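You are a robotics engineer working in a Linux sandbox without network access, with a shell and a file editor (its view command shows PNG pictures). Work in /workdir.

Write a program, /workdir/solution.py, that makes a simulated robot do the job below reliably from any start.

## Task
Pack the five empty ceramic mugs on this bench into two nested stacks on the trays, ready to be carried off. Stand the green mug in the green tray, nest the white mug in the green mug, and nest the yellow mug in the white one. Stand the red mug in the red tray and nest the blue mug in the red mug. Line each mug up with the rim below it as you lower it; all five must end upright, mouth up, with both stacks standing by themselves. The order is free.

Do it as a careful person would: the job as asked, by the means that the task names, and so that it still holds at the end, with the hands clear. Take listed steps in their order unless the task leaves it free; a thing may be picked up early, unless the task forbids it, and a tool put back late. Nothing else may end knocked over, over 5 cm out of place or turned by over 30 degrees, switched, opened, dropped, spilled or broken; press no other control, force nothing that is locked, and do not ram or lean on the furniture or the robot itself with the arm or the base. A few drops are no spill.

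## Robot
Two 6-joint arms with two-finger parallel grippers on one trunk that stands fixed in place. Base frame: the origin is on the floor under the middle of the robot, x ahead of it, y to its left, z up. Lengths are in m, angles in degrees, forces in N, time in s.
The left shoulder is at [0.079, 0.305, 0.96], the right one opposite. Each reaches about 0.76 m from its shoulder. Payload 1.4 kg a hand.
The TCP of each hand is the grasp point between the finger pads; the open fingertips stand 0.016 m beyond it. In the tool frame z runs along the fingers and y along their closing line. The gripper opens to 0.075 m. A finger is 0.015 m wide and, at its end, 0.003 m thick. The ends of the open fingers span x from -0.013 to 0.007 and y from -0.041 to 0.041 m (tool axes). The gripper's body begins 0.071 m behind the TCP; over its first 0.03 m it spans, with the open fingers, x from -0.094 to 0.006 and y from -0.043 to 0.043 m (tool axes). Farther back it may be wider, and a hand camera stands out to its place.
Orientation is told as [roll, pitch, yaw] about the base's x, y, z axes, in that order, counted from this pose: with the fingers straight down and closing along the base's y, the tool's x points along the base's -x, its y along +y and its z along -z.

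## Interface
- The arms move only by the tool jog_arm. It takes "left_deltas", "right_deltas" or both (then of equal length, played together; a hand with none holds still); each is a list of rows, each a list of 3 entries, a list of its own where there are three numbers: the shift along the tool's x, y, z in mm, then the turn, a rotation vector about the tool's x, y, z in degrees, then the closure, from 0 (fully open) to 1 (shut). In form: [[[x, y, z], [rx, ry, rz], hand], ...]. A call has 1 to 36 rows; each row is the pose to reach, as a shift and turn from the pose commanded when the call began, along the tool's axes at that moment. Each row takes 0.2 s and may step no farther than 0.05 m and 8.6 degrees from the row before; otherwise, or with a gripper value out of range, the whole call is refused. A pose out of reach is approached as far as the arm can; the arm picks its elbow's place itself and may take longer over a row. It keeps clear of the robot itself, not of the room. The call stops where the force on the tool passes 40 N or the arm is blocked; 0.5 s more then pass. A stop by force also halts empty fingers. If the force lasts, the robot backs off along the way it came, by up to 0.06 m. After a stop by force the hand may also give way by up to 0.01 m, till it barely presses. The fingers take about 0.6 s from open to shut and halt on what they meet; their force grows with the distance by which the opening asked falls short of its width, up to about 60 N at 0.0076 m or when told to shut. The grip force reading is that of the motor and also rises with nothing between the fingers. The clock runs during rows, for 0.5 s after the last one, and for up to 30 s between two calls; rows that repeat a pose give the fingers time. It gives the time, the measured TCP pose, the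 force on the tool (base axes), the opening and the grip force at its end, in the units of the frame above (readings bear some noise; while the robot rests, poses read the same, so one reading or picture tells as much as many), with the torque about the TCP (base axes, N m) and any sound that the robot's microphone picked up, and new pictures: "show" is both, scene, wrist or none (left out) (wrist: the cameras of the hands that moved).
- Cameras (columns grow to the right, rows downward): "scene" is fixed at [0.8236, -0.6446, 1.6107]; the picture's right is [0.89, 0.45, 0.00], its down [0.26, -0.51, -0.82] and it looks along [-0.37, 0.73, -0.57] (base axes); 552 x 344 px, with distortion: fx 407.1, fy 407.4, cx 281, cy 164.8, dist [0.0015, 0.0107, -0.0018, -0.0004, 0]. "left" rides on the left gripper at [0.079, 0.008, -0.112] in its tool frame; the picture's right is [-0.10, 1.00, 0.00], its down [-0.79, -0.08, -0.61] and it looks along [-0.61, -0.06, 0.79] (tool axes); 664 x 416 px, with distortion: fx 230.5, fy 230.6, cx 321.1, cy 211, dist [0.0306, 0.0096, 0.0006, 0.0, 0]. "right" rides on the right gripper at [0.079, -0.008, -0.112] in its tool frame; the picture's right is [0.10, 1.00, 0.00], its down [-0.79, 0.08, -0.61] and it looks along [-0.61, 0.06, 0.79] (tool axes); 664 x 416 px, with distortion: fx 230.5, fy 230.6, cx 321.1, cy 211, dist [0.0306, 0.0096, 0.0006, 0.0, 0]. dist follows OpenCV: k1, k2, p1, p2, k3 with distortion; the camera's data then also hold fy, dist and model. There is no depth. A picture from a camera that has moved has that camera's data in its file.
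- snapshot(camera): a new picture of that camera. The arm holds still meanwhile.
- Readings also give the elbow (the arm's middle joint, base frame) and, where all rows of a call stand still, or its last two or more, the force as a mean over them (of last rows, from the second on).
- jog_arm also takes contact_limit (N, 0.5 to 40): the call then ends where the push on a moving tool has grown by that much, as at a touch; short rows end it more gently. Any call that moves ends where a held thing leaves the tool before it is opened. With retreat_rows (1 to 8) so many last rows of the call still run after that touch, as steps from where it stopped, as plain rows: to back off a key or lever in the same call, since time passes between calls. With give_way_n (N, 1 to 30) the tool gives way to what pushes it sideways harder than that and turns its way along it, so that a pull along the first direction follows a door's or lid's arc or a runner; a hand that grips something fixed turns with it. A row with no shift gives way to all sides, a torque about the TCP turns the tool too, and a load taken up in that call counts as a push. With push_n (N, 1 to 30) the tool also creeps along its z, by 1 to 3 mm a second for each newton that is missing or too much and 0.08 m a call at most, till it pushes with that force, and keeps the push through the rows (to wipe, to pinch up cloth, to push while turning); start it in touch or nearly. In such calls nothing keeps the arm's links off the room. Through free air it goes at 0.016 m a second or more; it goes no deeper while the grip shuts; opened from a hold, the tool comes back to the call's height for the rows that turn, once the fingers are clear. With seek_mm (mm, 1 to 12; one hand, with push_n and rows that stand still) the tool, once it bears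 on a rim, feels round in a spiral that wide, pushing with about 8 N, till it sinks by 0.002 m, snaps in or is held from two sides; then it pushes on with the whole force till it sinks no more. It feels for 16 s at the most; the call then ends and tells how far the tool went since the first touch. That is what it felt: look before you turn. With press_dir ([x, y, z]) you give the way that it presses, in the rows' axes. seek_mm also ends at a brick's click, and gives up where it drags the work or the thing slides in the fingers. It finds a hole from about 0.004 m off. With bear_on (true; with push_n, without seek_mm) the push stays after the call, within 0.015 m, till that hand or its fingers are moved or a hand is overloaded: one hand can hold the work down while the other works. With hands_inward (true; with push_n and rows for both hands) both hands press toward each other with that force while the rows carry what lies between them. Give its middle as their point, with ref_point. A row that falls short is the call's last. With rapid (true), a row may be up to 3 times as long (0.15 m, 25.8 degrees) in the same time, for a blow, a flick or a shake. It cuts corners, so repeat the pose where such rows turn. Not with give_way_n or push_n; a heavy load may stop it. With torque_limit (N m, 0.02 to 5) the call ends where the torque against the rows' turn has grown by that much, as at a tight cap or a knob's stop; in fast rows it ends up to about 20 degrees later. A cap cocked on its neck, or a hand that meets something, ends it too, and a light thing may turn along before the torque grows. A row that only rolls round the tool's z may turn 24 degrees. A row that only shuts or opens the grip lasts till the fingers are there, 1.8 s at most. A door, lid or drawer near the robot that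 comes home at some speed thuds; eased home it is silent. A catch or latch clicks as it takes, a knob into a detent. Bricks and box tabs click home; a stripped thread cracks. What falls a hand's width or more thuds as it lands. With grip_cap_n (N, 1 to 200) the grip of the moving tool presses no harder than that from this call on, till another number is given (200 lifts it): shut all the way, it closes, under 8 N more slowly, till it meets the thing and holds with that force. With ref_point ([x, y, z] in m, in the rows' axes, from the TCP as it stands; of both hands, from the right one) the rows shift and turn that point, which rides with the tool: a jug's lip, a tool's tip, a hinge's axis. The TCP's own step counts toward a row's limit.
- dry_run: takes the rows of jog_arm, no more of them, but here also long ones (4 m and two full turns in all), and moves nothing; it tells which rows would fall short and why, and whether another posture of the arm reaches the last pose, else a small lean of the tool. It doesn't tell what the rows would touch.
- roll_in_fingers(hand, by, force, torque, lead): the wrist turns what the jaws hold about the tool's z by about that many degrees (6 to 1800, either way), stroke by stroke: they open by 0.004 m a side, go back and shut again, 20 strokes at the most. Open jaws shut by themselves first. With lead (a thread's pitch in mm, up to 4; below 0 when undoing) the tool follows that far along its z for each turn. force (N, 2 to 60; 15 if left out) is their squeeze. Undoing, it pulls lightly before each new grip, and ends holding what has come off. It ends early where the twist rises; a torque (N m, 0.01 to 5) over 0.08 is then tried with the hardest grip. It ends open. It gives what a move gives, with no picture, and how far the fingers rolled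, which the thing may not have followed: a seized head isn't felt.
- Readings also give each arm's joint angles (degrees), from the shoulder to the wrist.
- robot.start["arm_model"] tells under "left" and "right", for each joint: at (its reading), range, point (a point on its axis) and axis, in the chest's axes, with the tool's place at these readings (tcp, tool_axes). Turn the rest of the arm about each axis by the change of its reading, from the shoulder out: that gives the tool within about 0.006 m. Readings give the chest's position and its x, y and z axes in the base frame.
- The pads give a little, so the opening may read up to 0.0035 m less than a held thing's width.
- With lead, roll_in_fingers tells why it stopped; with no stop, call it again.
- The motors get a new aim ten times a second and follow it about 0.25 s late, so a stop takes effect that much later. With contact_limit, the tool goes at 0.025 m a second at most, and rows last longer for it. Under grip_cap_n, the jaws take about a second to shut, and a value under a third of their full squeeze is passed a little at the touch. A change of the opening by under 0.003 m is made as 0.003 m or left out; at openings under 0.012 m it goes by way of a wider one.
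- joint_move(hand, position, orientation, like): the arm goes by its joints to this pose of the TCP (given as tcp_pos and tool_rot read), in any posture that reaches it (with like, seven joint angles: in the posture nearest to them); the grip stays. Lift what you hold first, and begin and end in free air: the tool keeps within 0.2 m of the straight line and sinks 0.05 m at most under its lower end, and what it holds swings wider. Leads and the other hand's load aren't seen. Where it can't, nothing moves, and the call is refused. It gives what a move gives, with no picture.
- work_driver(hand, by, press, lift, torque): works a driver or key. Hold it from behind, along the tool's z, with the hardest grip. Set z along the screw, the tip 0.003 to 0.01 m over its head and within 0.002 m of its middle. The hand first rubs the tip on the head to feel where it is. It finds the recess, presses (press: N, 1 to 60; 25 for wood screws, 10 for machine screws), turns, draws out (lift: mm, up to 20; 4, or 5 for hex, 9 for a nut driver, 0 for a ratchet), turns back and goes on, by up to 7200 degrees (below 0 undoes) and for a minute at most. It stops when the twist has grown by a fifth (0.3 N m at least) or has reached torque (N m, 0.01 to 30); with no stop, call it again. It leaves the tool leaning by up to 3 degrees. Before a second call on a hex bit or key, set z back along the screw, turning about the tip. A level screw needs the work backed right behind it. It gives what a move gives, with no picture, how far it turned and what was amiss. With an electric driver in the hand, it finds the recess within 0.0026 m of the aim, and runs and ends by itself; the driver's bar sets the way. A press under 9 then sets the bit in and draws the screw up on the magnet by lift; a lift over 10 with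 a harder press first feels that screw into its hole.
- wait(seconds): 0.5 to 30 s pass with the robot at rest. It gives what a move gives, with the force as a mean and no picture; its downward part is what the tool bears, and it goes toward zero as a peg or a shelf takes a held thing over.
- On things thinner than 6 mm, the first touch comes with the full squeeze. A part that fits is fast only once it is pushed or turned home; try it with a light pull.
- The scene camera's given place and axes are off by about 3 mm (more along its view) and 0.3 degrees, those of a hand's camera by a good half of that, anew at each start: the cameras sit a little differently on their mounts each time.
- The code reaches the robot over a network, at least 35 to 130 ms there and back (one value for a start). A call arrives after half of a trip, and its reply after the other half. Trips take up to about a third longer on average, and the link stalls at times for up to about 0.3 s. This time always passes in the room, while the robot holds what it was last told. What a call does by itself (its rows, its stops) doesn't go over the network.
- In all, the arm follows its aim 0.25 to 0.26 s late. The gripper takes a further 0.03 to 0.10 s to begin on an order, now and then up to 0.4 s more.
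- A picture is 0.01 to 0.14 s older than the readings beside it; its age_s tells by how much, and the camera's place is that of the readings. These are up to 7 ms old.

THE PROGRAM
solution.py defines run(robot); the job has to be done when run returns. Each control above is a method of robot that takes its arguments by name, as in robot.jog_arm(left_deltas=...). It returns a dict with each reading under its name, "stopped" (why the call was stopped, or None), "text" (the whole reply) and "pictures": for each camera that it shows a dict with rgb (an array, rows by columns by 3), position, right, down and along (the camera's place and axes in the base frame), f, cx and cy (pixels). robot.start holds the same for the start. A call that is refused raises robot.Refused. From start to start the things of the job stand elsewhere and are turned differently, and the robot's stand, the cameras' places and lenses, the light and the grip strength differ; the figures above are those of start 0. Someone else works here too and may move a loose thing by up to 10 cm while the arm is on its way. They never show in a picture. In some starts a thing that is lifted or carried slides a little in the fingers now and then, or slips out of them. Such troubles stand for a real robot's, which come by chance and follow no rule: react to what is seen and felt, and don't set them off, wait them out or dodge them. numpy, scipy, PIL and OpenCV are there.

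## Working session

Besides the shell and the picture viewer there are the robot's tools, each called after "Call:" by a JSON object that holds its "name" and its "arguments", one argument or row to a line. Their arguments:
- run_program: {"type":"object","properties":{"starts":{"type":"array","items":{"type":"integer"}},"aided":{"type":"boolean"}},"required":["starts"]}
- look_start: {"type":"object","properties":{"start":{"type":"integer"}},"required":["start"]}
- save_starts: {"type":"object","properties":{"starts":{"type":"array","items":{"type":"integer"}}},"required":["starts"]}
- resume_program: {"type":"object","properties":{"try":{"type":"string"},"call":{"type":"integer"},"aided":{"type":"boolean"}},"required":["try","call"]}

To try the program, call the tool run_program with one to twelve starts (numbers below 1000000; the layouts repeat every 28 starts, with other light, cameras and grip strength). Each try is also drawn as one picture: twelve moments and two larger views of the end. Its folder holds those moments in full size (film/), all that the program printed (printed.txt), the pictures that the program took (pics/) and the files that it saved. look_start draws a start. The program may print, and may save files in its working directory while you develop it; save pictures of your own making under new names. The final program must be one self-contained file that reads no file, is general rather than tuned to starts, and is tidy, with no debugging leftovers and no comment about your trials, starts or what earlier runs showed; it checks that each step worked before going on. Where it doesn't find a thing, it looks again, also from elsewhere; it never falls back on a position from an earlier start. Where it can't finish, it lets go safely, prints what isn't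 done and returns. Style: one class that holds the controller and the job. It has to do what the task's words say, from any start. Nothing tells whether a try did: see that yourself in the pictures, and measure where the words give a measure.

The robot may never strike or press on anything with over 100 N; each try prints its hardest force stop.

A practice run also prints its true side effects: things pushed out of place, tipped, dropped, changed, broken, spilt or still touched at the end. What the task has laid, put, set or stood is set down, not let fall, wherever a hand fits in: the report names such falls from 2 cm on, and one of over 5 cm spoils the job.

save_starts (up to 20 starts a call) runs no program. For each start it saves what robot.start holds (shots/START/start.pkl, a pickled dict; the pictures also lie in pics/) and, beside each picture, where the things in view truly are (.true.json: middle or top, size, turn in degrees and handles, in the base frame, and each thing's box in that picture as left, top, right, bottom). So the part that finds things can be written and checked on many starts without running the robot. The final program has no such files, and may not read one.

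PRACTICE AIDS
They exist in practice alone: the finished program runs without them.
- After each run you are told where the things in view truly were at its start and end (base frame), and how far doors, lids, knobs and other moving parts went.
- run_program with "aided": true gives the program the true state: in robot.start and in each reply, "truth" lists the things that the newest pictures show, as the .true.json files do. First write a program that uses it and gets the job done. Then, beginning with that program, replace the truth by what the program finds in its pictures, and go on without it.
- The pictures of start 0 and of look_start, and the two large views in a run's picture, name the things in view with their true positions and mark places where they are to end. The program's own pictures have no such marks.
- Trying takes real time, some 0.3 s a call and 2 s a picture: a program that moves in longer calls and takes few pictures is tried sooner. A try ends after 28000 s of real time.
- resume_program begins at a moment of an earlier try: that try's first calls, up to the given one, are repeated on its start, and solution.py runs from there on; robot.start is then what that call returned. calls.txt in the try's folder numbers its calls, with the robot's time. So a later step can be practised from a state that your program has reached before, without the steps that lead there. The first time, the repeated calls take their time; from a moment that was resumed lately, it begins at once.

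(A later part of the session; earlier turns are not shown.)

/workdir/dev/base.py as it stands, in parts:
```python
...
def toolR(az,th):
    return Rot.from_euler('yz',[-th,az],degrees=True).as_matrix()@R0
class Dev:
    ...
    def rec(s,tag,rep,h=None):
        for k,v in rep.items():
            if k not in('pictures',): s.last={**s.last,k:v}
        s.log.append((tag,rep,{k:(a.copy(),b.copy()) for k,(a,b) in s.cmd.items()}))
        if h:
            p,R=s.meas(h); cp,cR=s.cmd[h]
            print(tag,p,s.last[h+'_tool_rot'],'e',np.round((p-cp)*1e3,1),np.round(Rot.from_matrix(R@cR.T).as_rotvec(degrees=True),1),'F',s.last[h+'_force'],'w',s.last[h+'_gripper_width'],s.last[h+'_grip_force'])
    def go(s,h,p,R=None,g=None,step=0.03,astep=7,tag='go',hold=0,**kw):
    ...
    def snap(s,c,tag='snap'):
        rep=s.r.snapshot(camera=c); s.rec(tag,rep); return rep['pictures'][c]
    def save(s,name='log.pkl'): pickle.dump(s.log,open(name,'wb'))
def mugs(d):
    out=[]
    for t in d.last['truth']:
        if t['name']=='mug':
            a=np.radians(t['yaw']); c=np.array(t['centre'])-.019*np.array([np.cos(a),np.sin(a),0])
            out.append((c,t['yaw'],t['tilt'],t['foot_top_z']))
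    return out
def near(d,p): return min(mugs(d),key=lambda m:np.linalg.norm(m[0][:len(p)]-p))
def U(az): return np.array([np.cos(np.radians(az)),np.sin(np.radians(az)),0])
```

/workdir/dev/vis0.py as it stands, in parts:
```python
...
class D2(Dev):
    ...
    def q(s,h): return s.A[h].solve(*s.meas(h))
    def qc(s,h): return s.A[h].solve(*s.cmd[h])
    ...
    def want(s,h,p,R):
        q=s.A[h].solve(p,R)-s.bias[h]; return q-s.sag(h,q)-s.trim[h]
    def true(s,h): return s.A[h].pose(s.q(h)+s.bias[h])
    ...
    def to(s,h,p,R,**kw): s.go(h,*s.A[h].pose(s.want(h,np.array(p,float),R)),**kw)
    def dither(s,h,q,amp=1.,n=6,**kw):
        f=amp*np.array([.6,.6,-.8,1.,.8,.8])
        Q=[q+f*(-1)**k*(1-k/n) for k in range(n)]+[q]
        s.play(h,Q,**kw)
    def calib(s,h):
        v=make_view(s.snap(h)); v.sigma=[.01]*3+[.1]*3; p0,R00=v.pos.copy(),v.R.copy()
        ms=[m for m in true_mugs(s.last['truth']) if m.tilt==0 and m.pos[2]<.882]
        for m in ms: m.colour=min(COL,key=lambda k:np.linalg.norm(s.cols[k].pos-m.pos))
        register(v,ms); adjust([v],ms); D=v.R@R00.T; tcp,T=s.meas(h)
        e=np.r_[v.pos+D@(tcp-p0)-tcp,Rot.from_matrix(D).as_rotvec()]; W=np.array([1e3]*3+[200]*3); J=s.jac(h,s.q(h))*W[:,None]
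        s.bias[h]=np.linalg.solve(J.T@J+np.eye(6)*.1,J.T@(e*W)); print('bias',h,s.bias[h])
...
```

View /workdir/dev/z.png

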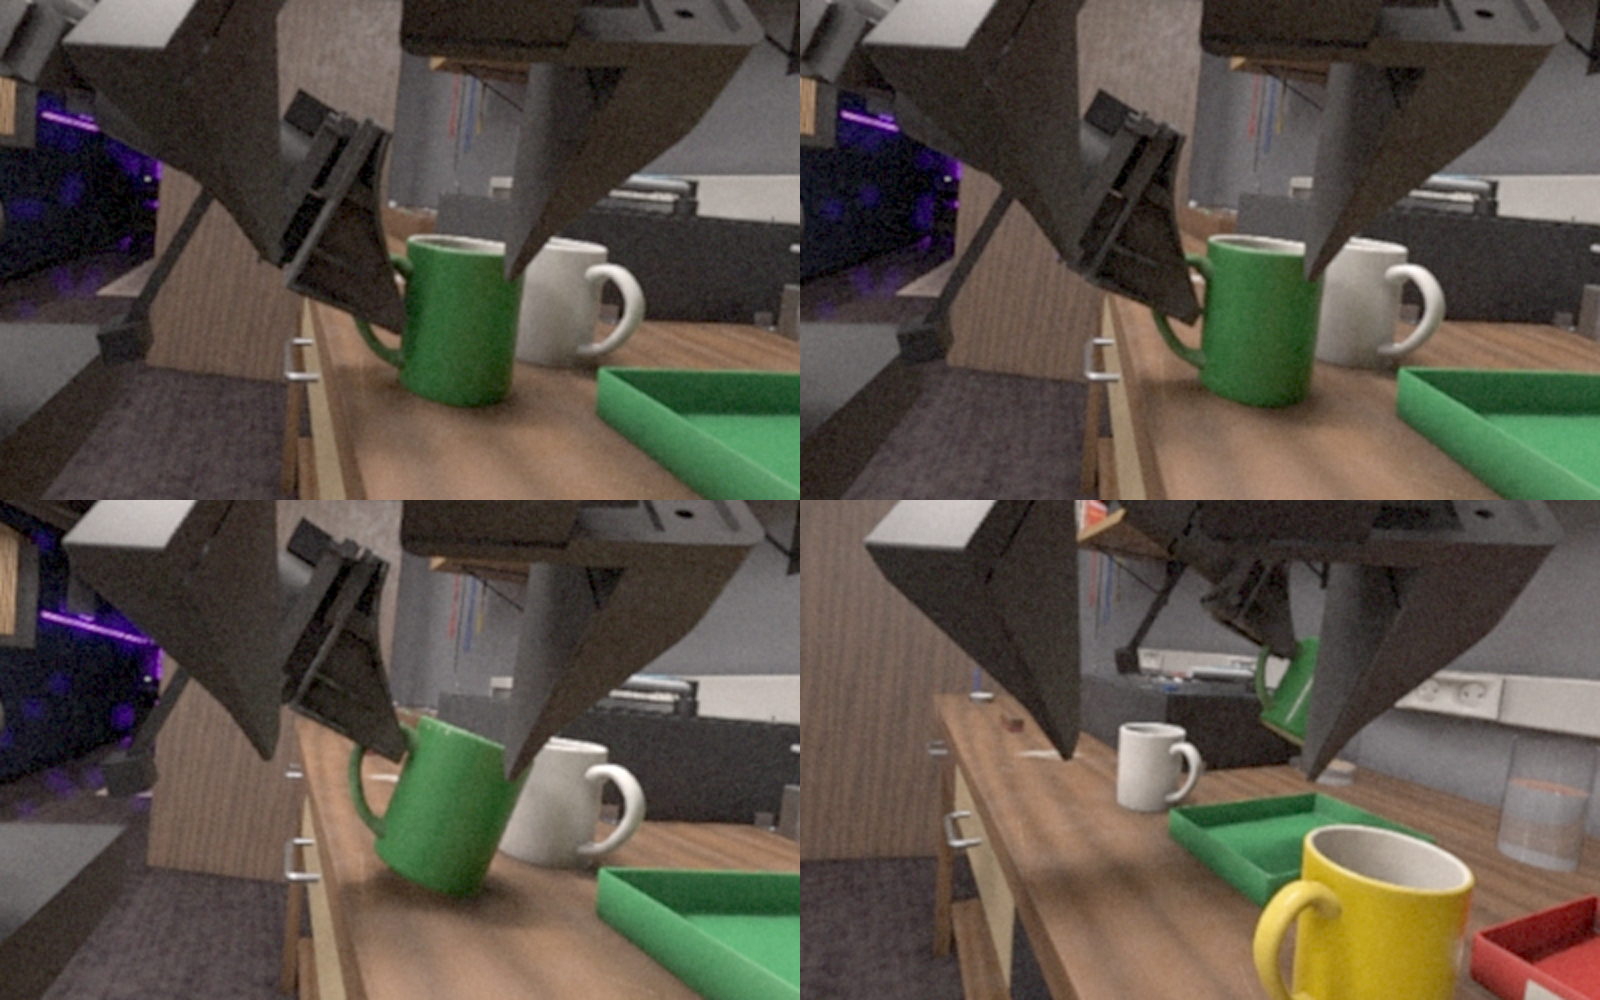

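```bash
cd /workdir; cat > dev/e5.py <<'E'
def wrap(a): return (a+180)%360-180
def run(robot):
    d=D2(robot); rec=d.rec; d.rec=lambda tag,rep,h=None: rec(tag,rep,None)
    try:
        best=min(((abs(wrap(m[1]+180-np.degrees(np.arctan2(*(m[0]-d.A[h].base)[1::-1]))))+100*np.linalg.norm(m[0]-d.A[h].base),h,m) for h in d.A for m in mugs(d)),key=lambda t:t[0])
        _,h,m=best; print(h,m)
        d.go(h,d.cmd[h][0]+[0,0,.10]); az=m[1]+180
        p=m[0]-.12*U(az); p[2]=1.03
        d.go(h,p,toolR(az,55)); d.calib(h)
        for r,z,th in((.060,.050,60),(.068,.058,60),(.060,.040,60),(.066,.035,60),(.058,.068,60),(.060,.050,45),(.072,.048,60),(.060,.050,60)):
            m=near(d,m[0]); az=m[1]+180; R=toolR(az,th)
            g=m[0]-r*U(az); g[2]=.88+z
            d.to(h,g-.03*U(az)+[0,0,.01],R,g=.4)
            if r==.06 and z==.05 and th==60:
                d.calib(h); m=near(d,m[0]); az=m[1]+180; R=toolR(az,th); g=m[0]-r*U(az); g[2]=.88+z
            d.to(h,g,R); d.dither(h,d.want(h,g,R))
            d.go(h,d.cmd[h][0],g=1,hold=3); out=[]
            def rel():
                t=min((t for t in d.last['truth'] if t['name']=='mug'),key=lambda t:np.linalg.norm(np.array(t['centre'])[:2]-m[0][:2]))
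                p,Rt=d.true(h); e=np.array(t['handles'][0])-p; hd=np.array(t['handles'][0])-t['centre']
                out.append('(%.0f %.0f p%.0f t%d w%.1f)'%(e@U(az)*1e3,e[2]*1e3,np.degrees(np.arctan2(hd[2],np.hypot(*hd[:2])))-8.6,t['tilt'],d.last[h+'_gripper_width']*1e3))
            rel(); d.load[h]=1
            d.to(h,g+[0,0,.03],R,step=.012); rel()
            d.to(h,g+[0,0,.06],R); d.rec('w',robot.wait(seconds=5)); rel()
            for k in range(2): d.dither(h,d.want(h,g+[0,0,.06],R),1.2,8)
            rel(); d.to(h,g+[0,0,.02],R); rel(); d.load[h]=0
            d.to(h,g,R,step=.008); d.go(h,d.cmd[h][0],g=.4,hold=3)
            print(r,z,th,d.last[h+'_grip_force'],' '.join(out))
    finally:
        pass
E
cat dev/base.py dev/kin.py dev/vis0.py dev/e5.py > solution.py
```

```text
(no output)
```

Call:
{"name": "run_program", "arguments": {
  "starts": [4,27,17],
  "aided": true
}}

```text
start 4: the program ran to its end; ended at 194 s after 101 calls; force stops 1, the hardest at 40 N; side effects: mug0 is still touched; picture: runs/009_start4/film.png
truly, at the start (base frame, m): mug middle [0.435, 0.046, 0.927], turned 7.0 degrees; passed tray top [0.695, 0.096, 0.883], turned 149.0 degrees; mug middle [0.472, 0.202, 0.927], turned -14.0 degrees; mug middle [0.498, -0.092, 0.927], turned 3.0 degrees; mug middle [0.488, -0.259, 0.927], turned -177.0 degrees; repair tray top [0.788, -0.232, 0.883], turned -1.0 degrees; mug middle [0.503, -0.396, 0.927], turned 97.0 degrees; record bench beige drawer middle [0.555, 0.405, 0.757], slid to 0.0 (shut 0.0, open 0.34); record bench black drawer middle [0.555, -0.175, 0.757], slid to 0.0 (shut 0.0, open 0.34); record cleaner pump button middle [0.682, 0.325, 1.014], slid to -0.0 (shut 0.0, open 0.003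); passed tray middle [0.695, 0.096, 0.895], turned 149.0 degrees
truly, at the end (base frame, m): mug middle [0.435, 0.046, 0.927], turned 7.0 degrees; passed tray top [0.695, 0.096, 0.883], turned 149.0 degrees; mug middle [0.472, 0.202, 0.927], turned -14.0 degrees; mug middle [0.498, -0.092, 0.927], turned 3.0 degrees; mug middle [0.487, -0.272, 0.927], turned -148.0 degrees; repair tray top [0.788, -0.232, 0.883], turned -1.0 degrees; mug middle [0.503, -0.396, 0.927], turned 97.0 degrees; record bench black drawer middle [0.555, -0.175, 0.757], slid to 0.0 (shut 0.0, open 0.34); record bench beige drawer middle [0.555, 0.405, 0.757], slid to 0.0 (shut 0.0, open 0.34); repair tray middle [0.788, -0.232, 0.895], turned -1.0 degrees; record cleaner pump button middle [0.682, 0.325, 1.014], slid to -0.0 (shut 0.0, open 0.003); passed tray middle [0.695, 0.096, 0.895], turned 149.0 degrees
truly, parts that move: record bench beige drawer slides from 0 (shut) to 340 (open) mm: 0 at the start, 0 to 0 on the way, 0 at the end; record bench black drawer slides from 0 (shut) to 340 (open) mm: 0 at the start, 0 to 0 on the way, 0 at the end; record cleaner pump button slides from 0 (shut) to 3 (open) mm: -0 at the start, -0 to -0 on the way, -0 at the end; record cleaner vacuum switch turns from 0 (shut) to 50 (open) degrees: -0 at the start, -0 to -0 on the way, -0 at the end
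right (array([ 0.507, -0.258,  0.927]), -177.0, 0, [0.88, 0.975])
bias right [-0.8799  1.0783  0.9398  0.     -1.0035  0.4862]
bias right [-0.0835  2.6043 -1.6077  2.2134  0.0654  1.1196]
0.06 0.05 60 0.2 (-11 6 p-0 t0 w12.4) (-13 3 p1 t1 w12.4) (-14 3 p1 t1 w12.4) (-13 3 p1 t1 w12.4) (-13 4 p1 t1 w12.4)
0.068 0.058 60 0.0 (-2 -1 p-1 t0 w13.4) (-3 -2 p1 t1 w13.4) (-5 -3 p1 t1 w13.4) (-4 -3 p1 t1 w13.4) (-3 -2 p-0 t1 w13.4)
0.06 0.04 60 0.1 (-11 17 p-0 t0 w13.2) (-4 18 p21 t22 w13.4) (6 16 p48 t48 w13.4) (6 15 p48 t49 w13.4) (5 18 p41 t42 w13.4)
0.066 0.035 60 0.2 (-4 23 p-1 t0 w13.7) (-5 22 p1 t1 w13.7) (-5 20 p1 t1 w13.7) (-6 21 p-0 t0 w13.7) (-5 22 p-0 t1 w13.7)
0.058 0.068 60 0.1 (-12 -10 p1 t1 w13.4) (-16 -9 p8 t9 w13.4) (-16 -9 p8 t9 w13.4) (-16 -10 p7 t9 w13.4) (-16 -7 p12 t12 w13.4)
0.06 0.05 45 0.1 (-9 6 p1 t1 w12.6) (-11 4 p1 t2 w12.6) (-10 4 p1 t2 w12.6) (-11 4 p1 t2 w12.6) (-10 5 p1 t1 w12.6)
0.072 0.048 60 0.1 (-0 8 p-1 t0 w13.7) (-1 7 p2 t1 w13.7) (-1 6 p1 t1 w13.7) (-1 6 p0 t1 w13.7) (-0 7 p-0 t1 w13.7)
bias right [-0.1358  2.7296 -1.4203  1.8559 -0.4025  0.8512]
!! stopped in row 1 (right hand): the force on the tool passed its limit at 40 N (the readings are from after the stop); the commanded pose is now the measured one []
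0.06 0.05 60 0.0 (-13 5 p-1 t0 w12.4) (-13 3 p1 t1 w12.4) (-15 -12 p42 t43 w13.9) (-15 -12 p42 t43 w13.9) (-13 -12 p36 t37 w13.9)

start 27: the program ran to its end; ended at 200 s after 101 calls; force stops 0; side effects: none; picture: runs/009_start27/film.png
truly, at the start (base frame, m): mug middle [0.452, 0.17, 0.927], turned -178.0 degrees; passed tray top [0.749, 0.281, 0.883], turned 9.0 degrees; mug middle [0.514, 0.434, 0.927], turned 47.0 degrees; mug middle [0.459, -0.058, 0.927], turned -77.0 degrees; mug middle [0.446, -0.221, 0.927], turned -73.0 degrees; repair tray top [0.669, -0.099, 0.883], turned -178.0 degrees; mug middle [0.609, -0.278, 0.927], turned 92.0 degrees; record bench black drawer middle [0.555, 0.025, 0.757], slid to 0.0 (shut 0.0, open 0.34); repair tray middle [0.669, -0.099, 0.895], turned -178.0 degrees; record bench beige drawer middle [0.555, 0.605, 0.757], slid to 0.0 (shut 0.0, open 0.34); passed tray middle [0.749, 0.281, 0.895], turned 9.0 degrees
truly, at the end (base frame, m): mug middle [0.432, 0.149, 0.927], turned -161.0 degrees; passed tray top [0.749, 0.281, 0.883], turned 9.0 degrees; mug middle [0.514, 0.434, 0.927], turned 47.0 degrees; mug middle [0.459, -0.058, 0.927], turned -77.0 degrees; mug middle [0.446, -0.221, 0.927], turned -73.0 degrees; repair tray top [0.669, -0.099, 0.883], turned -178.0 degrees; mug middle [0.609, -0.278, 0.927], turned 92.0 degrees; record bench black drawer middle [0.555, 0.025, 0.757], slid to 0.0 (shut 0.0, open 0.34); repair tray middle [0.669, -0.099, 0.895], turned -178.0 degrees; passed tray middle [0.749, 0.281, 0.895], turned 9.0 degrees
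truly, parts that move: record bench black drawer slides from 0 (shut) to 340 (open) mm: 0 at the start, 0 to 0 on the way, 0 at the end; record bench beige drawer slides from 0 (shut) to 340 (open) mm: 0 at the start, 0 to 0 on the way, 0 at the end; record cleaner pump button slides from 0 (shut) to 3 (open) mm: -0 at the start, -0 to -0 on the way, -0 at the end
left (array([0.471 , 0.1707, 0.927 ]), -178.0, 0, [0.88, 0.975])
bias left [ 0.076  -0.3344  1.0477  0.1144  0.1183  1.1402]
bias left [-0.093   0.3705 -0.222   1.2015  0.2425  0.5415]
0.06 0.05 60 0.1 (-11 8 p-0 t0 w12.3) (-11 6 p1 t1 w12.3) (-12 6 p1 t1 w12.3) (-12 7 p1 t1 w12.3) (-11 7 p1 t1 w12.3)
0.068 0.058 60 0.0 (-5 -3 p-0 t0 w12.9) (-6 -4 p1 t1 w12.9) (-6 -4 p1 t1 w12.9) (-6 -3 p2 t1 w12.9) (-5 -3 p1 t1 w12.9)
0.06 0.04 60 0.0 (-11 17 p-0 t0 w13.2) (-2 18 p21 t22 w13.5) (9 16 p47 t47 w13.5) (9 16 p48 t47 w13.5) (7 19 p41 t41 w13.5)
0.066 0.035 60 0.0 (-6 21 p-0 t0 w13.8) (-6 19 p1 t1 w13.8) (-7 19 p1 t1 w13.8) (-7 19 p1 t1 w13.8) (-7 19 p-0 t1 w13.8)
0.058 0.068 60 0.1 (-11 -10 p-0 t0 w13.8) (-16 -5 p15 t15 w13.5) (-16 -5 p15 t15 w13.5) (-16 -5 p15 t15 w13.5) (-16 -5 p14 t14 w13.5)
0.06 0.05 45 0.0 (-9 7 p1 t1 w13.2) (-7 6 p1 t1 w13.2) (-9 7 p1 t1 w13.2) (-8 6 p1 t2 w12.9) (-9 7 p1 t2 w12.9)
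0.072 0.048 60 0.0 (0 7 p-1 t0 w13.8) (2 7 p15 t16 w13.8) (5 7 p24 t25 w13.8) (4 7 p24 t25 w13.8) (5 8 p23 t23 w13.8)
bias left [ 0.3612 -0.4933  0.8734  0.0806  0.527   1.8785]
0.06 0.05 60 0.0 (-12 7 p-0 t0 w12.0) (-12 5 p1 t1 w12.0) (-12 5 p-0 t1 w12.0) (-13 6 p1 t1 w12.0) (-13 6 p1 t0 w12.0)

start 17: the program ran to its end; ended at 201 s after 101 calls; force stops 0; side effects: none; picture: runs/009_start17/film.png
truly, at the start (base frame, m): mug middle [0.476, 0.334, 0.927], turned 87.0 degrees; passed tray top [0.709, 0.366, 0.883], turned 161.0 degrees; mug middle [0.482, 0.49, 0.927], turned 157.0 degrees; mug middle [0.47, 0.146, 0.927], turned -111.0 degrees; mug middle [0.463, -0.019, 0.927], turned -78.0 degrees; repair tray top [0.731, 0.073, 0.883], turned -76.0 degrees; mug middle [0.595, -0.264, 0.927], turned 174.0 degrees; record bench beige drawer middle [0.555, 0.605, 0.757], slid to 0.0 (shut 0.0, open 0.34); velvet brush middle [0.507, 0.905, 0.896], turned -90.0 degrees; record bench black drawer middle [0.555, 0.025, 0.757], slid to 0.0 (shut 0.0, open 0.34)
truly, at the end (base frame, m): mug middle [0.476, 0.334, 0.927], turned 87.0 degrees; passed tray top [0.709, 0.366, 0.883], turned 161.0 degrees; mug middle [0.482, 0.49, 0.927], turned 157.0 degrees; mug middle [0.47, 0.146, 0.927], turned -111.0 degrees; mug middle [0.463, -0.019, 0.927], turned -78.0 degrees; repair tray top [0.731, 0.073, 0.883], turned -76.0 degrees; mug middle [0.567, -0.276, 0.927], turned -180.0 degrees; record bench beige drawer middle [0.555, 0.605, 0.757], slid to 0.0 (shut 0.0, open 0.34); record bench black drawer middle [0.555, 0.025, 0.757], slid to 0.0 (shut 0.0, open 0.34); velvet brush middle [0.507, 0.905, 0.896], turned -90.0 degrees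; repair tray middle [0.731, 0.073, 0.895], turned -76.0 degrees
truly, parts that move: record bench beige drawer slides from 0 (shut) to 340 (open) mm: 0 at the start, 0 to 0 on the way, 0 at the end; record bench black drawer slides from 0 (shut) to 340 (open) mm: 0 at the start, 0 to 0 on the way, 0 at the end
right (array([ 0.6139, -0.266 ,  0.927 ]), 174.0, 0, [0.88, 0.975])
bias right [-0.0214  0.3576  0.2848 -0.7952 -0.1052 -0.1902]
bias right [-0.051   0.3897 -1.3571  1.8174 -0.6048 -0.432 ]
0.06 0.05 60 0.1 (-11 4 p-0 t0 w13.7) (-8 4 p15 t15 w13.7) (-5 3 p28 t28 w13.7) (-5 3 p27 t27 w13.7) (-6 5 p24 t24 w13.7)
0.068 0.058 60 0.0 (-5 -3 p-1 t0 w13.7) (-4 -5 p2 t2 w13.7) (-4 -5 p1 t2 w13.7) (-3 -5 p2 t2 w13.7) (-4 -5 p-0 t1 w13.7)
0.06 0.04 60 0.1 (-13 15 p-0 t0 w13.7) (-12 13 p2 t2 w13.7) (-12 13 p2 t2 w13.7) (-12 12 p1 t2 w13.7) (-13 14 p1 t1 w13.7)
0.066 0.035 60 0.0 (-5 21 p-0 t0 w13.7) (-5 18 p2 t2 w13.7) (-4 18 p1 t2 w13.7) (-5 18 p1 t2 w13.7) (-6 20 p2 t1 w13.7)
0.058 0.068 60 0.1 (-13 -12 p-0 t0 w13.7) (-14 -14 p1 t2 w13.3) (-13 -14 p2 t2 w13.3) (-13 -14 p1 t2 w13.3) (-14 -13 p1 t1 w13.3)
0.06 0.05 45 0.1 (-13 4 p-1 t0 w12.9) (-13 3 p2 t2 w12.9) (-12 3 p1 t2 w12.9) (-13 3 p1 t2 w12.9) (-14 3 p-0 t0 w12.9)
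0.072 0.048 60 0.0 (-1 6 p-1 t0 w13.7) (-1 4 p2 t2 w13.7) (-0 4 p2 t2 w13.7) (0 3 p2 t2 w13.7) (-1 4 p1 t1 w13.7)
bias right [ 0.1608  0.3019 -1.3088  1.9403 -0.1375 -0.4818]
0.06 0.05 60 0.1 (-11 7 p-0 t0 w13.7) (-7 7 p16 t15 w13.7) (-5 7 p22 t23 w13.7) (-4 6 p24 t24 w13.7) (-6 7 p21 t21 w13.7)
```

```bash
cd /workdir; cat > dev/e6.py <<'E'
def wrap(a): return (a+180)%360-180
def run(robot):
    d=D2(robot); rec=d.rec; d.rec=lambda tag,rep,h=None: rec(tag,rep,None); res=[]
    try:
        best=min(((abs(wrap(m[1]+180-np.degrees(np.arctan2(*(m[0]-d.A[h].base)[1::-1]))))+100*np.linalg.norm(m[0]-d.A[h].base),h,m) for h in d.A for m in mugs(d)),key=lambda t:t[0])
        _,h,m=best; home=m[0].copy(); az0=m[1]+180
        d.go(h,d.cmd[h][0]+[0,0,.10]); az=m[1]+180
        p=m[0]-.12*U(az); p[2]=1.03
        d.go(h,p,toolR(az,55)); d.calib(h)
        p=m[0]-.10*U(az); p[2]=.96
        d.to(h,p,toolR(az,50)); d.calib(h)
        rng=np.random.default_rng(int(abs(home[1])*1e4))
        for k in range(60):
            r,z,th=rng.uniform(.056,.076),rng.uniform(.026,.076),rng.choice([50,60,70])
            if z+.112*np.cos(np.radians(th))-.079*np.sin(np.radians(th))<.024 and home[0]-.2*U(az)[0]>EDGE-.02: continue
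            m=near(d,m[0]); az=m[1]+180; R=toolR(az,th)
            if m[2]>3 or abs(wrap(az-az0))>30: print('bad',m); break
            g=m[0]-r*U(az); g[2]=.88+z
            d.to(h,g-.02*U(az)+[0,0,.01],R,g=.4)
            d.dither(h,d.want(h,g,R))
            d.go(h,d.cmd[h][0],g=1,hold=3); out=[]
            def rel():
                t=min((t for t in d.last['truth'] if t['name']=='mug'),key=lambda t:np.linalg.norm(np.array(t['centre'])[:2]-m[0][:2]))
                p,Rt=d.true(h); e=np.array(t['handles'][0])-p
                out.append((.072+e@U(az),.055-e[2],t['tilt'],d.last[h+'_gripper_width']))
            rel(); d.load[h]=1
            d.to(h,g+[0,0,.025],R,step=.012); rel()
            d.dither(h,d.want(h,g+[0,0,.025],R),1.2,8); rel()
            g2=home-r*U(az0); g2[2]=g[2]; R2=toolR(az0,th)
            if out[-1][2]<5 and np.linalg.norm(g2-g)<.03: g,R=g2,R2; d.to(h,g+[0,0,.02],R)
            d.load[h]=0
            d.to(h,g,R,step=.008); d.go(h,d.cmd[h][0],g=.4,hold=3)
            res.append((r,z,th,out))
    finally:
        pickle.dump(res,open('res.pkl','wb')); print(len(res))
EDGE=.40
E
cat dev/base.py dev/kin.py dev/vis0.py dev/e6.py > solution.py
```

```text
(no output)
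```

Call:
{"name": "run_program", "arguments": {
  "starts": [4,27,23,32],
  "aided": true
}}

```text
start 4: the program ran to its end; ended at 162 s after 96 calls; force stops 1, the hardest at 40 N; side effects: none; picture: runs/010_start4/film.png
truly, at the start (base frame, m): mug middle [0.435, 0.046, 0.927], turned 7.0 degrees; passed tray top [0.695, 0.096, 0.883], turned 149.0 degrees; mug middle [0.472, 0.202, 0.927], turned -14.0 degrees; mug middle [0.498, -0.092, 0.927], turned 3.0 degrees; mug middle [0.488, -0.259, 0.927], turned -177.0 degrees; repair tray top [0.788, -0.232, 0.883], turned -1.0 degrees; mug middle [0.503, -0.396, 0.927], turned 97.0 degrees; record bench beige drawer middle [0.555, 0.405, 0.757], slid to 0.0 (shut 0.0, open 0.34); record bench black drawer middle [0.555, -0.175, 0.757], slid to 0.0 (shut 0.0, open 0.34); record cleaner pump button middle [0.682, 0.325, 1.014], slid to -0.0 (shut 0.0, open 0.003); passed tray middle [0.695, 0.096, 0.895], turned 149.0 degrees
truly, at the end (base frame, m): mug middle [0.435, 0.046, 0.927], turned 7.0 degrees; passed tray top [0.695, 0.096, 0.883], turned 149.0 degrees; mug middle [0.472, 0.202, 0.927], turned -14.0 degrees; mug middle [0.498, -0.092, 0.927], turned 3.0 degrees; mug middle [0.496, -0.288, 0.927], turned -125.0 degrees; repair tray top [0.788, -0.232, 0.883], turned -1.0 degrees; mug middle [0.503, -0.396, 0.927], turned 97.0 degrees; record bench black drawer middle [0.555, -0.175, 0.757], slid to 0.0 (shut 0.0, open 0.34); record bench beige drawer middle [0.555, 0.405, 0.757], slid to 0.0 (shut 0.0, open 0.34); repair tray middle [0.788, -0.232, 0.895], turned -1.0 degrees; record cleaner pump button middle [0.682, 0.325, 1.014], slid to -0.0 (shut 0.0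, open 0.003); passed tray middle [0.695, 0.096, 0.895], turned 149.0 degrees
truly, parts that move: record bench beige drawer slides from 0 (shut) to 340 (open) mm: 0 at the start, 0 to 0 on the way, 0 at the end; record bench black drawer slides from 0 (shut) to 340 (open) mm: 0 at the start, 0 to 0 on the way, 0 at the end; record cleaner pump button slides from 0 (shut) to 3 (open) mm: -0 at the start, -0 to -0 on the way, -0 at the end; record cleaner vacuum switch turns from 0 (shut) to 50 (open) degrees: -0 at the start, -0 to -0 on the way, -0 at the end
bias right [-0.8526  1.0304  0.9086  0.1094 -0.979   0.4512]
bias right [-0.945   1.9222 -0.4094  0.8604 -1.1042  0.2563]
!! None ["row 1 (row 1: the arm can't take that pose from this posture; short by 0.0 m and 5.0 degrees)"]
!! stopped in row 3 (right hand): the force on the tool passed its limit at 40 N (the readings are from after the stop); the commanded pose is now the measured one []
!! None ["row 1 (row 1: the arm can't take that pose from this posture; short by 0.0 m and 3.0 degrees)"]
!! stopped in row 5 (right hand): the held thing left the tool; the commanded pose is now the measured one []
bad (array([ 0.5069, -0.2724,  0.927 ]), -125.0, 0, [0.88, 0.975])
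12

start 27: the program ran to its end; ended at 304 s after 174 calls; force stops 1, the hardest at 40 N; side effects: none; picture: runs/010_start27/film.png
truly, at the start (base frame, m): mug middle [0.452, 0.17, 0.927], turned -178.0 degrees; passed tray top [0.749, 0.281, 0.883], turned 9.0 degrees; mug middle [0.514, 0.434, 0.927], turned 47.0 degrees; mug middle [0.459, -0.058, 0.927], turned -77.0 degrees; mug middle [0.446, -0.221, 0.927], turned -73.0 degrees; repair tray top [0.669, -0.099, 0.883], turned -178.0 degrees; mug middle [0.609, -0.278, 0.927], turned 92.0 degrees; record bench black drawer middle [0.555, 0.025, 0.757], slid to 0.0 (shut 0.0, open 0.34); repair tray middle [0.669, -0.099, 0.895], turned -178.0 degrees; record bench beige drawer middle [0.555, 0.605, 0.757], slid to 0.0 (shut 0.0, open 0.34); passed tray middle [0.749, 0.281, 0.895], turned 9.0 degrees
truly, at the end (base frame, m): mug middle [0.465, 0.142, 0.927], turned -129.0 degrees; passed tray top [0.749, 0.281, 0.883], turned 9.0 degrees; mug middle [0.514, 0.434, 0.927], turned 47.0 degrees; mug middle [0.459, -0.058, 0.927], turned -77.0 degrees; mug middle [0.446, -0.221, 0.927], turned -73.0 degrees; repair tray top [0.669, -0.099, 0.883], turned -178.0 degrees; mug middle [0.609, -0.278, 0.927], turned 92.0 degrees; record bench black drawer middle [0.555, 0.025, 0.757], slid to 0.0 (shut 0.0, open 0.34); passed tray middle [0.749, 0.281, 0.895], turned 9.0 degrees; repair tray middle [0.669, -0.099, 0.895], turned -178.0 degrees; record cleaner pump button middle [0.682, 0.525, 1.014], slid to -0.0 (shut 0.0, open 0.003)
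truly, parts that move: record bench black drawer slides from 0 (shut) to 340 (open) mm: 0 at the start, 0 to 0 on the way, 0 at the end; record bench beige drawer slides from 0 (shut) to 340 (open) mm: 0 at the start, 0 to 0 on the way, 0 at the end; record cleaner pump button slides from 0 (shut) to 3 (open) mm: -0 at the start, -0 to -0 on the way, -0 at the end
bias left [ 0.0562 -0.1177  0.8148  0.226  -0.0005  0.9801]
bias left [-0.3664  0.6301 -0.1685  0.9451 -0.2928  0.2924]
!! None ["row 1 (row 1: the arm can't take that pose from this posture; short by 0.0 m and 3.0 degrees)"]
!! stopped in row 3 (left hand): the force on the tool passed its limit at 40 N (the readings are from after the stop); the commanded pose is now the measured one []
bad (array([0.477 , 0.1568, 0.927 ]), -129.0, 0, [0.88, 0.975])
22

start 23: the program ran to its end; ended at 776 s after 481 calls; force stops 0; side effects: none; picture: runs/010_start23/film.png
truly, at the start (base frame, m): mug middle [0.476, 0.104, 0.927], turned -34.0 degrees; passed tray top [0.71, 0.034, 0.883], turned 74.0 degrees; mug middle [0.466, 0.223, 0.927], turned -2.0 degrees; mug middle [0.464, -0.064, 0.927], turned -96.0 degrees; mug middle [0.508, -0.229, 0.927], turned 166.0 degrees; repair tray top [0.732, -0.228, 0.883], turned 4.0 degrees; mug middle [0.509, -0.373, 0.927], turned 9.0 degrees; record bench beige drawer middle [0.555, 0.505, 0.757], slid to 0.0 (shut 0.0, open 0.34); record bench black drawer middle [0.555, -0.075, 0.757], slid to 0.0 (shut 0.0, open 0.34); record cleaner pump button middle [0.682, 0.425, 1.014], slid to -0.0 (shut 0.0, open 0.003); repair tray middle [0.732, -0.228, 0.895], turned 4.0 degrees
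truly, at the end (base frame, m): mug middle [0.476, 0.104, 0.927], turned -34.0 degrees; passed tray top [0.71, 0.034, 0.883], turned 74.0 degrees; mug middle [0.466, 0.223, 0.927], turned -2.0 degrees; mug middle [0.464, -0.064, 0.927], turned -96.0 degrees; mug middle [0.508, -0.231, 0.927], turned 168.0 degrees; repair tray top [0.732, -0.228, 0.883], turned 4.0 degrees; mug middle [0.509, -0.373, 0.927], turned 9.0 degrees; record bench black drawer middle [0.555, -0.075, 0.757], slid to 0.0 (shut 0.0, open 0.34); repair tray middle [0.732, -0.228, 0.895], turned 4.0 degrees; record bench beige drawer middle [0.555, 0.505, 0.757], slid to 0.0 (shut 0.0, open 0.34); passed tray middle [0.71, 0.034, 0.895], turned 74.0 degrees; record cleaner pump button middle [0.682, 0.425, 1.014], slid to -0.0 (shut 0.0, open 0.003)
truly, parts that move: record bench beige drawer slides from 0 (shut) to 340 (open) mm: 0 at the start, 0 to 0 on the way, 0 at the end; record bench black drawer slides from 0 (shut) to 340 (open) mm: 0 at the start, 0 to 0 on the way, 0 at the end; record cleaner pump button slides from 0 (shut) to 3 (open) mm: -0 at the start, -0 to -0 on the way, -0 at the end
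bias right [ 0.1792  1.8856 -0.319  -0.2771  0.9082 -0.6962]
bias right [-0.3868  1.5758 -0.7042  0.2205 -0.6936 -1.9603]
60

start 32: the program ran to its end; ended at 611 s after 354 calls; force stops 1, the hardest at 40 N; side effects: mug0 is still touched; picture: runs/010_start32/film.png
truly, at the start (base frame, m): mug middle [0.435, 0.046, 0.927], turned 7.0 degrees; passed tray top [0.695, 0.096, 0.883], turned 149.0 degrees; mug middle [0.472, 0.202, 0.927], turned -14.0 degrees; mug middle [0.498, -0.092, 0.927], turned 3.0 degrees; mug middle [0.488, -0.259, 0.927], turned -177.0 degrees; repair tray top [0.788, -0.232, 0.883], turned -1.0 degrees; mug middle [0.503, -0.396, 0.927], turned 97.0 degrees; record bench beige drawer middle [0.555, 0.405, 0.757], slid to 0.0 (shut 0.0, open 0.34); record bench black drawer middle [0.555, -0.175, 0.757], slid to 0.0 (shut 0.0, open 0.34); record cleaner pump button middle [0.682, 0.325, 1.014], slid to -0.0 (shut 0.0, open 0.003); passed tray middle [0.695, 0.096, 0.895], turned 149.0 degrees
truly, at the end (base frame, m): mug middle [0.435, 0.046, 0.927], turned 7.0 degrees; passed tray top [0.695, 0.096, 0.883], turned 149.0 degrees; mug middle [0.472, 0.202, 0.927], turned -14.0 degrees; mug middle [0.498, -0.092, 0.927], turned 3.0 degrees; mug middle [0.5, -0.278, 0.927], turned -141.0 degrees; repair tray top [0.788, -0.232, 0.883], turned -1.0 degrees; mug middle [0.503, -0.396, 0.927], turned 97.0 degrees; record bench black drawer middle [0.555, -0.175, 0.757], slid to 0.0 (shut 0.0, open 0.34); record bench beige drawer middle [0.555, 0.405, 0.757], slid to 0.0 (shut 0.0, open 0.34); repair tray middle [0.788, -0.232, 0.895], turned -1.0 degrees; record cleaner pump button middle [0.682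, 0.325, 1.014], slid to -0.0 (shut 0.0, open 0.003); record cleaner vacuum switch middle [0.672, 0.385, 1.022], turned to -0.0 degrees (shut 0.0, open 50.0); passed tray middle [0.695, 0.096, 0.895], turned 149.0 degrees
truly, parts that move: record bench beige drawer slides from 0 (shut) to 340 (open) mm: 0 at the start, 0 to 0 on the way, 0 at the end; record bench black drawer slides from 0 (shut) to 340 (open) mm: 0 at the start, 0 to 0 on the way, 0 at the end; record cleaner pump button slides from 0 (shut) to 3 (open) mm: -0 at the start, -0 to -0 on the way, -0 at the end; record cleaner vacuum switch turns from 0 (shut) to 50 (open) degrees: -0 at the start, -0 to -0 on the way, -0 at the end
bias right [-0.338   1.7353 -0.317   1.1553 -0.5517  0.6335]
bias right [-0.291   2.1883 -1.0696  1.6999 -0.6645  0.531 ]
!! None ["row 1 (row 1: the arm can't take that pose from this posture; short by 0.0 m and 4.0 degrees)"]
!! stopped in row 2 (right hand): the force on the tool passed its limit at 40 N (the readings are from after the stop); the commanded pose is now the measured one []
!! stopped in row 7 (right hand): the held thing left the tool; the commanded pose is now the measured one []
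bad (array([ 0.5148, -0.266 ,  0.927 ]), -141.0, 0, [0.88, 0.975])
45
```

```bash
cd /workdir; cat > dev/t.py <<'E'
import pickle,numpy as np,cv2
from PIL import Image
ims={th:np.full((640,420,3),255,np.uint8) for th in(50,60,70)}
def px(r,z): return int((r-.045)*1e4),int((.084-z)*1e4)
for st in(4,27,23,32):
    R=pickle.load(open(f'runs/010_start{st}/res.pkl','rb'))
    for r,z,th,o in R:
        t=o[-1][2]; c=(0,160,0) if t<=3 else (255,150,0) if t<8 else (255,0,0)
        cv2.circle(ims[th],px(*o[0][:2]),7,c,-1); cv2.putText(ims[th],'%.1f'%(o[0][3]*1e3),(px(*o[0][:2])[0]+8,px(*o[0][:2])[1]+4),0,.35,(0,0,0),1)
    print(st,[(round(r*1e3),round(z*1e3),int(th),o[-1][2]) for r,z,th,o in R[-3:]])
for th,im in ims.items():
    for r in range(50,85,10): cv2.line(im,px(r/1e3,.02),px(r/1e3,.084),(200,200,200)); cv2.putText(im,str(r),px(r/1e3,.021),0,.4,(0,0,255))
    for z in range(30,85,10): cv2.line(im,px(.045,z/1e3),px(.087,z/1e3),(200,200,200)); cv2.putText(im,str(z),px(.045,z/1e3),0,.4,(0,0,255))
    cv2.putText(im,str(th),(200,20),0,.7,(0,0,0),2)
Image.fromarray(np.hstack(list(ims.values()))).save('dev/z.png')
E
python3 dev/t.py; tail -14 runs/010_start27/calls.txt; ls runs/010_start27/film
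```

```text
4 [(62, 75, 50, 1), (74, 38, 60, 0), (69, 58, 50, 2)]
27 [(58, 70, 70, 1), (71, 29, 70, 0), (62, 74, 50, 0)]
23 [(64, 72, 60, 1), (64, 29, 70, 1), (68, 32, 70, 1)]
32 [(70, 61, 60, 1), (69, 35, 50, 18), (57, 28, 50, 36)]
161 281.3 s jog_arm
162 283.3 s jog_arm
163 285.7 s jog_arm
164 286.5 s jog_arm
165 288.3 s jog_arm
166 289.9 s jog_arm
167 291.6 s jog_arm
168 293.6 s jog_arm
169 295.2 s jog_arm
170 296.7 s jog_arm
171 299.1 s jog_arm
172 300.5 s jog_arm
173 302.3 s jog_arm
174 304.1 s jog_arm
00_0s.png
01_18s.png
02_39s.png
03_55s.png
04_79s.png
05_95s.png
06_122s.png
07_147s.png
08_185s.png
09_220s.png
10_273s.png
11_304s.png
```

View /workdir/dev/z.png

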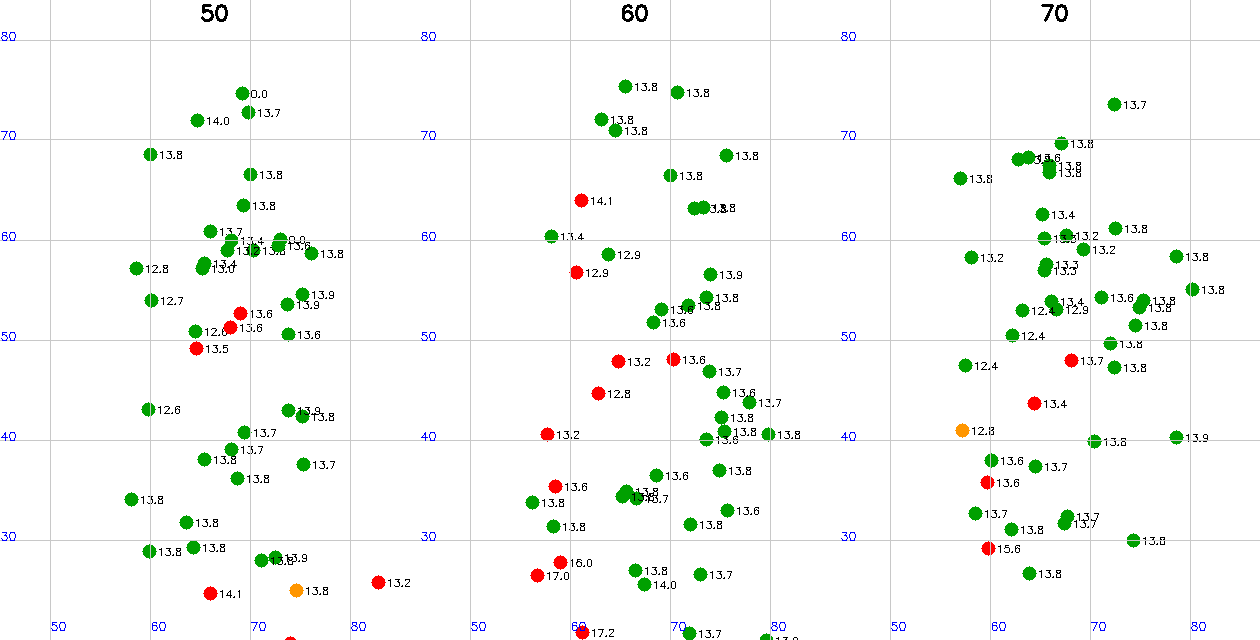

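```bash
cd /workdir; cat > dev/e7.py <<'E'
def run(robot):
    S=pickle.loads(bytes.fromhex(MODEL)); robot.start.update({'arm_model':S}) 
    d=D2(robot); h='left'; d.bias[h]=np.array([-0.3664,0.6301,-0.1685,0.9451,-0.2928,0.2924]); d.grip[h]=.4
    print([ (k,v) for k,v in robot.start.items() if k.startswith('left') or k=='stopped'])
    m=near(d,[.47,.17]); print(m); az=m[1]+180; R=toolR(az,50); g=m[0]-.062*U(az); g[2]=.88+.074
    d.to(h,g-.02*U(az)+[0,0,.01],R,g=.4); print(d.q(h),d.qc(h),near(d,[.47,.17]))
    d.dither(h,d.want(h,g,R)); print(d.q(h),d.qc(h),near(d,[.47,.17])); d.snap('left'); d.snap('scene')
E
python3 -c "
import pickle;print('MODEL=%r'%pickle.dumps(pickle.load(open('shots/27/start.pkl','rb'))['arm_model']).hex())" > dev/model.py
cat dev/base.py dev/kin.py dev/vis0.py dev/model.py dev/e7.py > solution.py; ls runs/010_start27; head -c 1500 runs/010_start27/printed.txt
```

```text
calls.txt
film
film.png
pics
printed.txt
res.pkl
solution.py
bias left [ 0.0562 -0.1177  0.8148  0.226  -0.0005  0.9801]
bias left [-0.3664  0.6301 -0.1685  0.9451 -0.2928  0.2924]
!! None ["row 1 (row 1: the arm can't take that pose from this posture; short by 0.0 m and 3.0 degrees)"]
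!! stopped in row 3 (left hand): the force on the tool passed its limit at 40 N (the readings are from after the stop); the commanded pose is now the measured one []
bad (array([0.477 , 0.1568, 0.927 ]), -129.0, 0, [0.88, 0.975])
22
```

Call:
{"name": "resume_program", "arguments": {
  "try": "010_start27",
  "call": 166,
  "aided": true
}}

```text
start 27: the program ran to its end; ended at 294 s after 4 calls; force stops 1, the hardest at 40 N; side effects: mug3 is still touched; picture: runs/011_start27/film.png
truly, at the start (base frame, m): mug middle [0.452, 0.17, 0.927], turned -178.0 degrees; passed tray top [0.749, 0.281, 0.883], turned 9.0 degrees; mug middle [0.514, 0.434, 0.927], turned 47.0 degrees; mug middle [0.459, -0.058, 0.927], turned -77.0 degrees; mug middle [0.446, -0.221, 0.927], turned -73.0 degrees; repair tray top [0.669, -0.099, 0.883], turned -178.0 degrees; mug middle [0.609, -0.278, 0.927], turned 92.0 degrees; record bench black drawer middle [0.555, 0.025, 0.757], slid to 0.0 (shut 0.0, open 0.34); repair tray middle [0.669, -0.099, 0.895], turned -178.0 degrees; record bench beige drawer middle [0.555, 0.605, 0.757], slid to 0.0 (shut 0.0, open 0.34); passed tray middle [0.749, 0.281, 0.895], turned 9.0 degrees
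truly, at the end (base frame, m): mug middle [0.464, 0.142, 0.927], turned -129.0 degrees; passed tray top [0.749, 0.281, 0.883], turned 9.0 degrees; mug middle [0.514, 0.434, 0.927], turned 47.0 degrees; mug middle [0.459, -0.058, 0.927], turned -77.0 degrees; mug middle [0.446, -0.221, 0.927], turned -73.0 degrees; repair tray top [0.669, -0.099, 0.883], turned -178.0 degrees; mug middle [0.609, -0.278, 0.927], turned 92.0 degrees; record bench black drawer middle [0.555, 0.025, 0.757], slid to 0.0 (shut 0.0, open 0.34); repair tray middle [0.669, -0.099, 0.895], turned -178.0 degrees; passed tray middle [0.749, 0.281, 0.895], turned 9.0 degrees
truly, parts that move: record bench black drawer slides from 0 (shut) to 340 (open) mm: 0 at the start, 0 to 0 on the way, 0 at the end; record bench beige drawer slides from 0 (shut) to 340 (open) mm: 0 at the start, 0 to 0 on the way, 0 at the end; record cleaner pump button slides from 0 (shut) to 3 (open) mm: -0 at the start, -0 to -0 on the way, -0 at the end
[('stopped', None), ('left_tcp_pos', [0.4031, 0.1704, 0.9171]), ('left_tool_rot', [-3.2, -71.2, 5.7]), ('left_force', [0.4, 0.9, 1.7]), ('left_mean force', [0.12, 0.72, 1.68]), ('left_torque', [0.07, 0.01, 0.03]), ('left_gripper_width', 0.045), ('left_grip_force', 0.0), ('left_joint angles', [34.0, -4.7, 0.0, 154.7, -37.1, 124.1, 14.4]), ('left_elbow', [0.0581, 0.3009, 1.223]), ("left joints allow a turn about the tool's z of", [130.0, -100.0])]
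(array([0.4744, 0.1667, 0.927 ]), -156.0, 0, [0.88, 0.975])
go [0.3979 0.1344 0.9645] [-2.0, -49.9, 25.6] e [-4.4  1.4 -3.3] [ 0.1  0.6 -0.4] F [-2.2, 5.7, -2.3] w 0.045 0.0
[-39.4877   3.7229 112.2698  35.223  -42.7363 -52.6906] [-39.359    4.2891 111.1487  35.3413 -43.0923 -52.7671] (array([0.4741, 0.1587, 0.927 ]), -138.0, 0, [0.88, 0.975])
play [0.4165 0.1399 0.9557] [-1.7, -49.8, 25.0] e [-4.2 -1.4 -2.4] [ 0.2  0.8 -0.7] F [-3.0, 1.3, 1.4] w 0.045 0.0
[-36.6444   6.0852 112.0432  30.8033 -41.1299 -48.9479] [-36.2729   6.2659 111.6516  30.3771 -41.5929 -49.1   ] (array([0.476 , 0.1568, 0.927 ]), -129.0, 0, [0.88, 0.975])
```

```bash
cd /workdir; awk '{printf "%s:%.1f ", $1, $2-p; p=$2}' runs/010_start27/calls.txt | cut -c1-1500; echo; python3 -c "
import pickle
for st in (27,4):
  R=pickle.load(open(f'runs/010_start{st}/res.pkl','rb'))
  for r,z,th,o in R[-9:]: print(st,round(r*1e3),round(z*1e3),th,[(round(a*1e3),round(b*1e3),t,w) for a,b,t,w in o])
"
```

```text
1:1.4 2:2.2 3:0.2 4:3.2 5:0.1 6:3.2 7:2.0 8:1.7 9:1.6 10:2.4 11:2.1 12:2.5 13:1.0 14:2.0 15:1.5 16:1.5 17:2.4 18:1.0 19:1.8 20:2.0 21:1.0 22:2.1 23:1.7 24:1.7 25:2.4 26:0.8 27:1.8 28:2.5 29:1.2 30:2.0 31:1.8 32:1.4 33:2.4 34:0.9 35:1.8 36:2.4 37:1.2 38:2.0 39:1.7 40:1.6 41:2.4 42:2.0 43:1.6 44:1.2 45:2.0 46:1.8 47:1.6 48:2.4 49:0.8 50:1.9 51:2.4 52:1.2 53:2.0 54:1.8 55:1.8 56:2.4 57:0.8 58:1.8 59:1.6 60:1.0 61:2.1 62:1.8 63:1.6 64:2.4 65:0.8 66:1.8 67:2.0 68:1.0 69:2.0 70:1.8 71:1.7 72:2.4 73:2.0 74:2.4 75:1.1 76:2.0 77:1.7 78:1.5 79:2.4 80:0.8 81:1.8 82:2.4 83:1.0 84:2.1 85:1.8 86:1.4 87:2.4 88:1.8 89:1.9 90:1.2 91:2.0 92:1.6 93:1.5 94:2.4 95:1.0 96:1.9 97:2.4 98:1.0 99:2.0 100:1.7 101:1.6 102:2.4 103:2.0 104:2.5 105:1.0 106:2.1 107:1.8 108:1.6 109:2.5 110:0.8 111:1.8 112:2.4 113:1.1 114:2.0 115:1.8 116:1.7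 117:2.4 118:0.8 119:1.8 120:2.1 121:1.0 122:2.0 123:1.6 124:1.4 125:2.4 126:1.8 127:2.0 128:1.2 129:2.0 130:1.7 131:1.6 132:2.4 133:0.8 134:1.8 135:2.0 136:1.3 137:2.0 138:1.6 139:1.4 140:2.4 141:1.8 142:2.1 143:1.2 144:2.0 145:1.6 146:1.6 147:2.4 148:0.8 149:1.8 150:2.5 151:0.8 152:2.0 153:1.8 154:1.7 155:2.4 156:0.9 157:1.8 158:2.5 159:1.0 160:1.1 161:1.6 162:2.0 163:2.4 164:0.8 165:1.8 166:1.6 167:1.7 168:2.0 169:1.6 170:1.5 171:2.4 172:1.4 173:1.8 174:1.8 

27 60 74 70 [(68, 60, 1, 0.0132), (67, 62, 1, 0.0132), (67, 62, 1, 0.0132)]
27 59 49 60 [(66, 35, 0, 0.0138), (64, 37, 2, 0.0138), (65, 37, 1, 0.0138)]
27 67 40 50 [(75, 25, 0, 0.0138), (78, 26, 7, 0.0135), (78, 25, 7, 0.0135)]
27 61 34 70 [(71, 16, 0, 0.0138), (71, 18, 2, 0.0138), (72, 17, 3, 0.0138)]
27 66 35 50 [(74, 20, 0, 0.0138), (80, 20, 14, 0.0138), (82, 19, 18, 0.0138)]
27 70 73 70 [(79, 58, 0, 0.0138), (78, 60, 1, 0.0138), (78, 59, 1, 0.0138)]
27 58 70 70 [(67, 53, 0, 0.0129), (67, 55, 1, 0.0129), (65, 55, 1, 0.0129)]
27 71 29 70 [(86, 12, 0, 0.0), (68, 73, 0, 0.0), (66, 76, 0, 0.0)]
27 62 74 50 [(69, 75, 0, 0.0), (62, 108, 0, 0.0), (63, 113, 0, 0.0)]
4 73 64 60 [(89, 35, 0, 0.0), (83, 84, 0, 0.0), (82, 87, 0, 0.0)]
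4 57 36 50 [(72, 13, 0, 0.0137), (87, 10, 30, 0.0137), (90, 10, 35, 0.0137)]
4 60 44 50 [(66, 25, 0, 0.0141), (67, 24, 3, 0.0141), (75, 21, 15, 0.0139)]
4 64 31 50 [(68, 15, 0, 0.0137), (74, 13, 12, 0.0137), (76, 12, 14, 0.0137)]
4 57 37 60 [(61, 21, 0, 0.0172), (60, 41, 9, 0.0124), (60, 40, 9, 0.0122)]
4 74 58 70 [(79, 40, 0, 0.0139), (77, 43, 2, 0.0139), (77, 42, 2, 0.0139)]
4 62 75 50 [(65, 57, 1, 0.013), (64, 59, 1, 0.013), (64, 58, 1, 0.013)]
4 74 38 60 [(80, 20, 0, 0.013), (78, 56, 0, 0.0), (65, 86, 0, 0.0)]
4 69 58 50 [(73, 60, 0, 0.0), (66, 93, 1, 0.0), (65, 96, 2, 0.0)]
```

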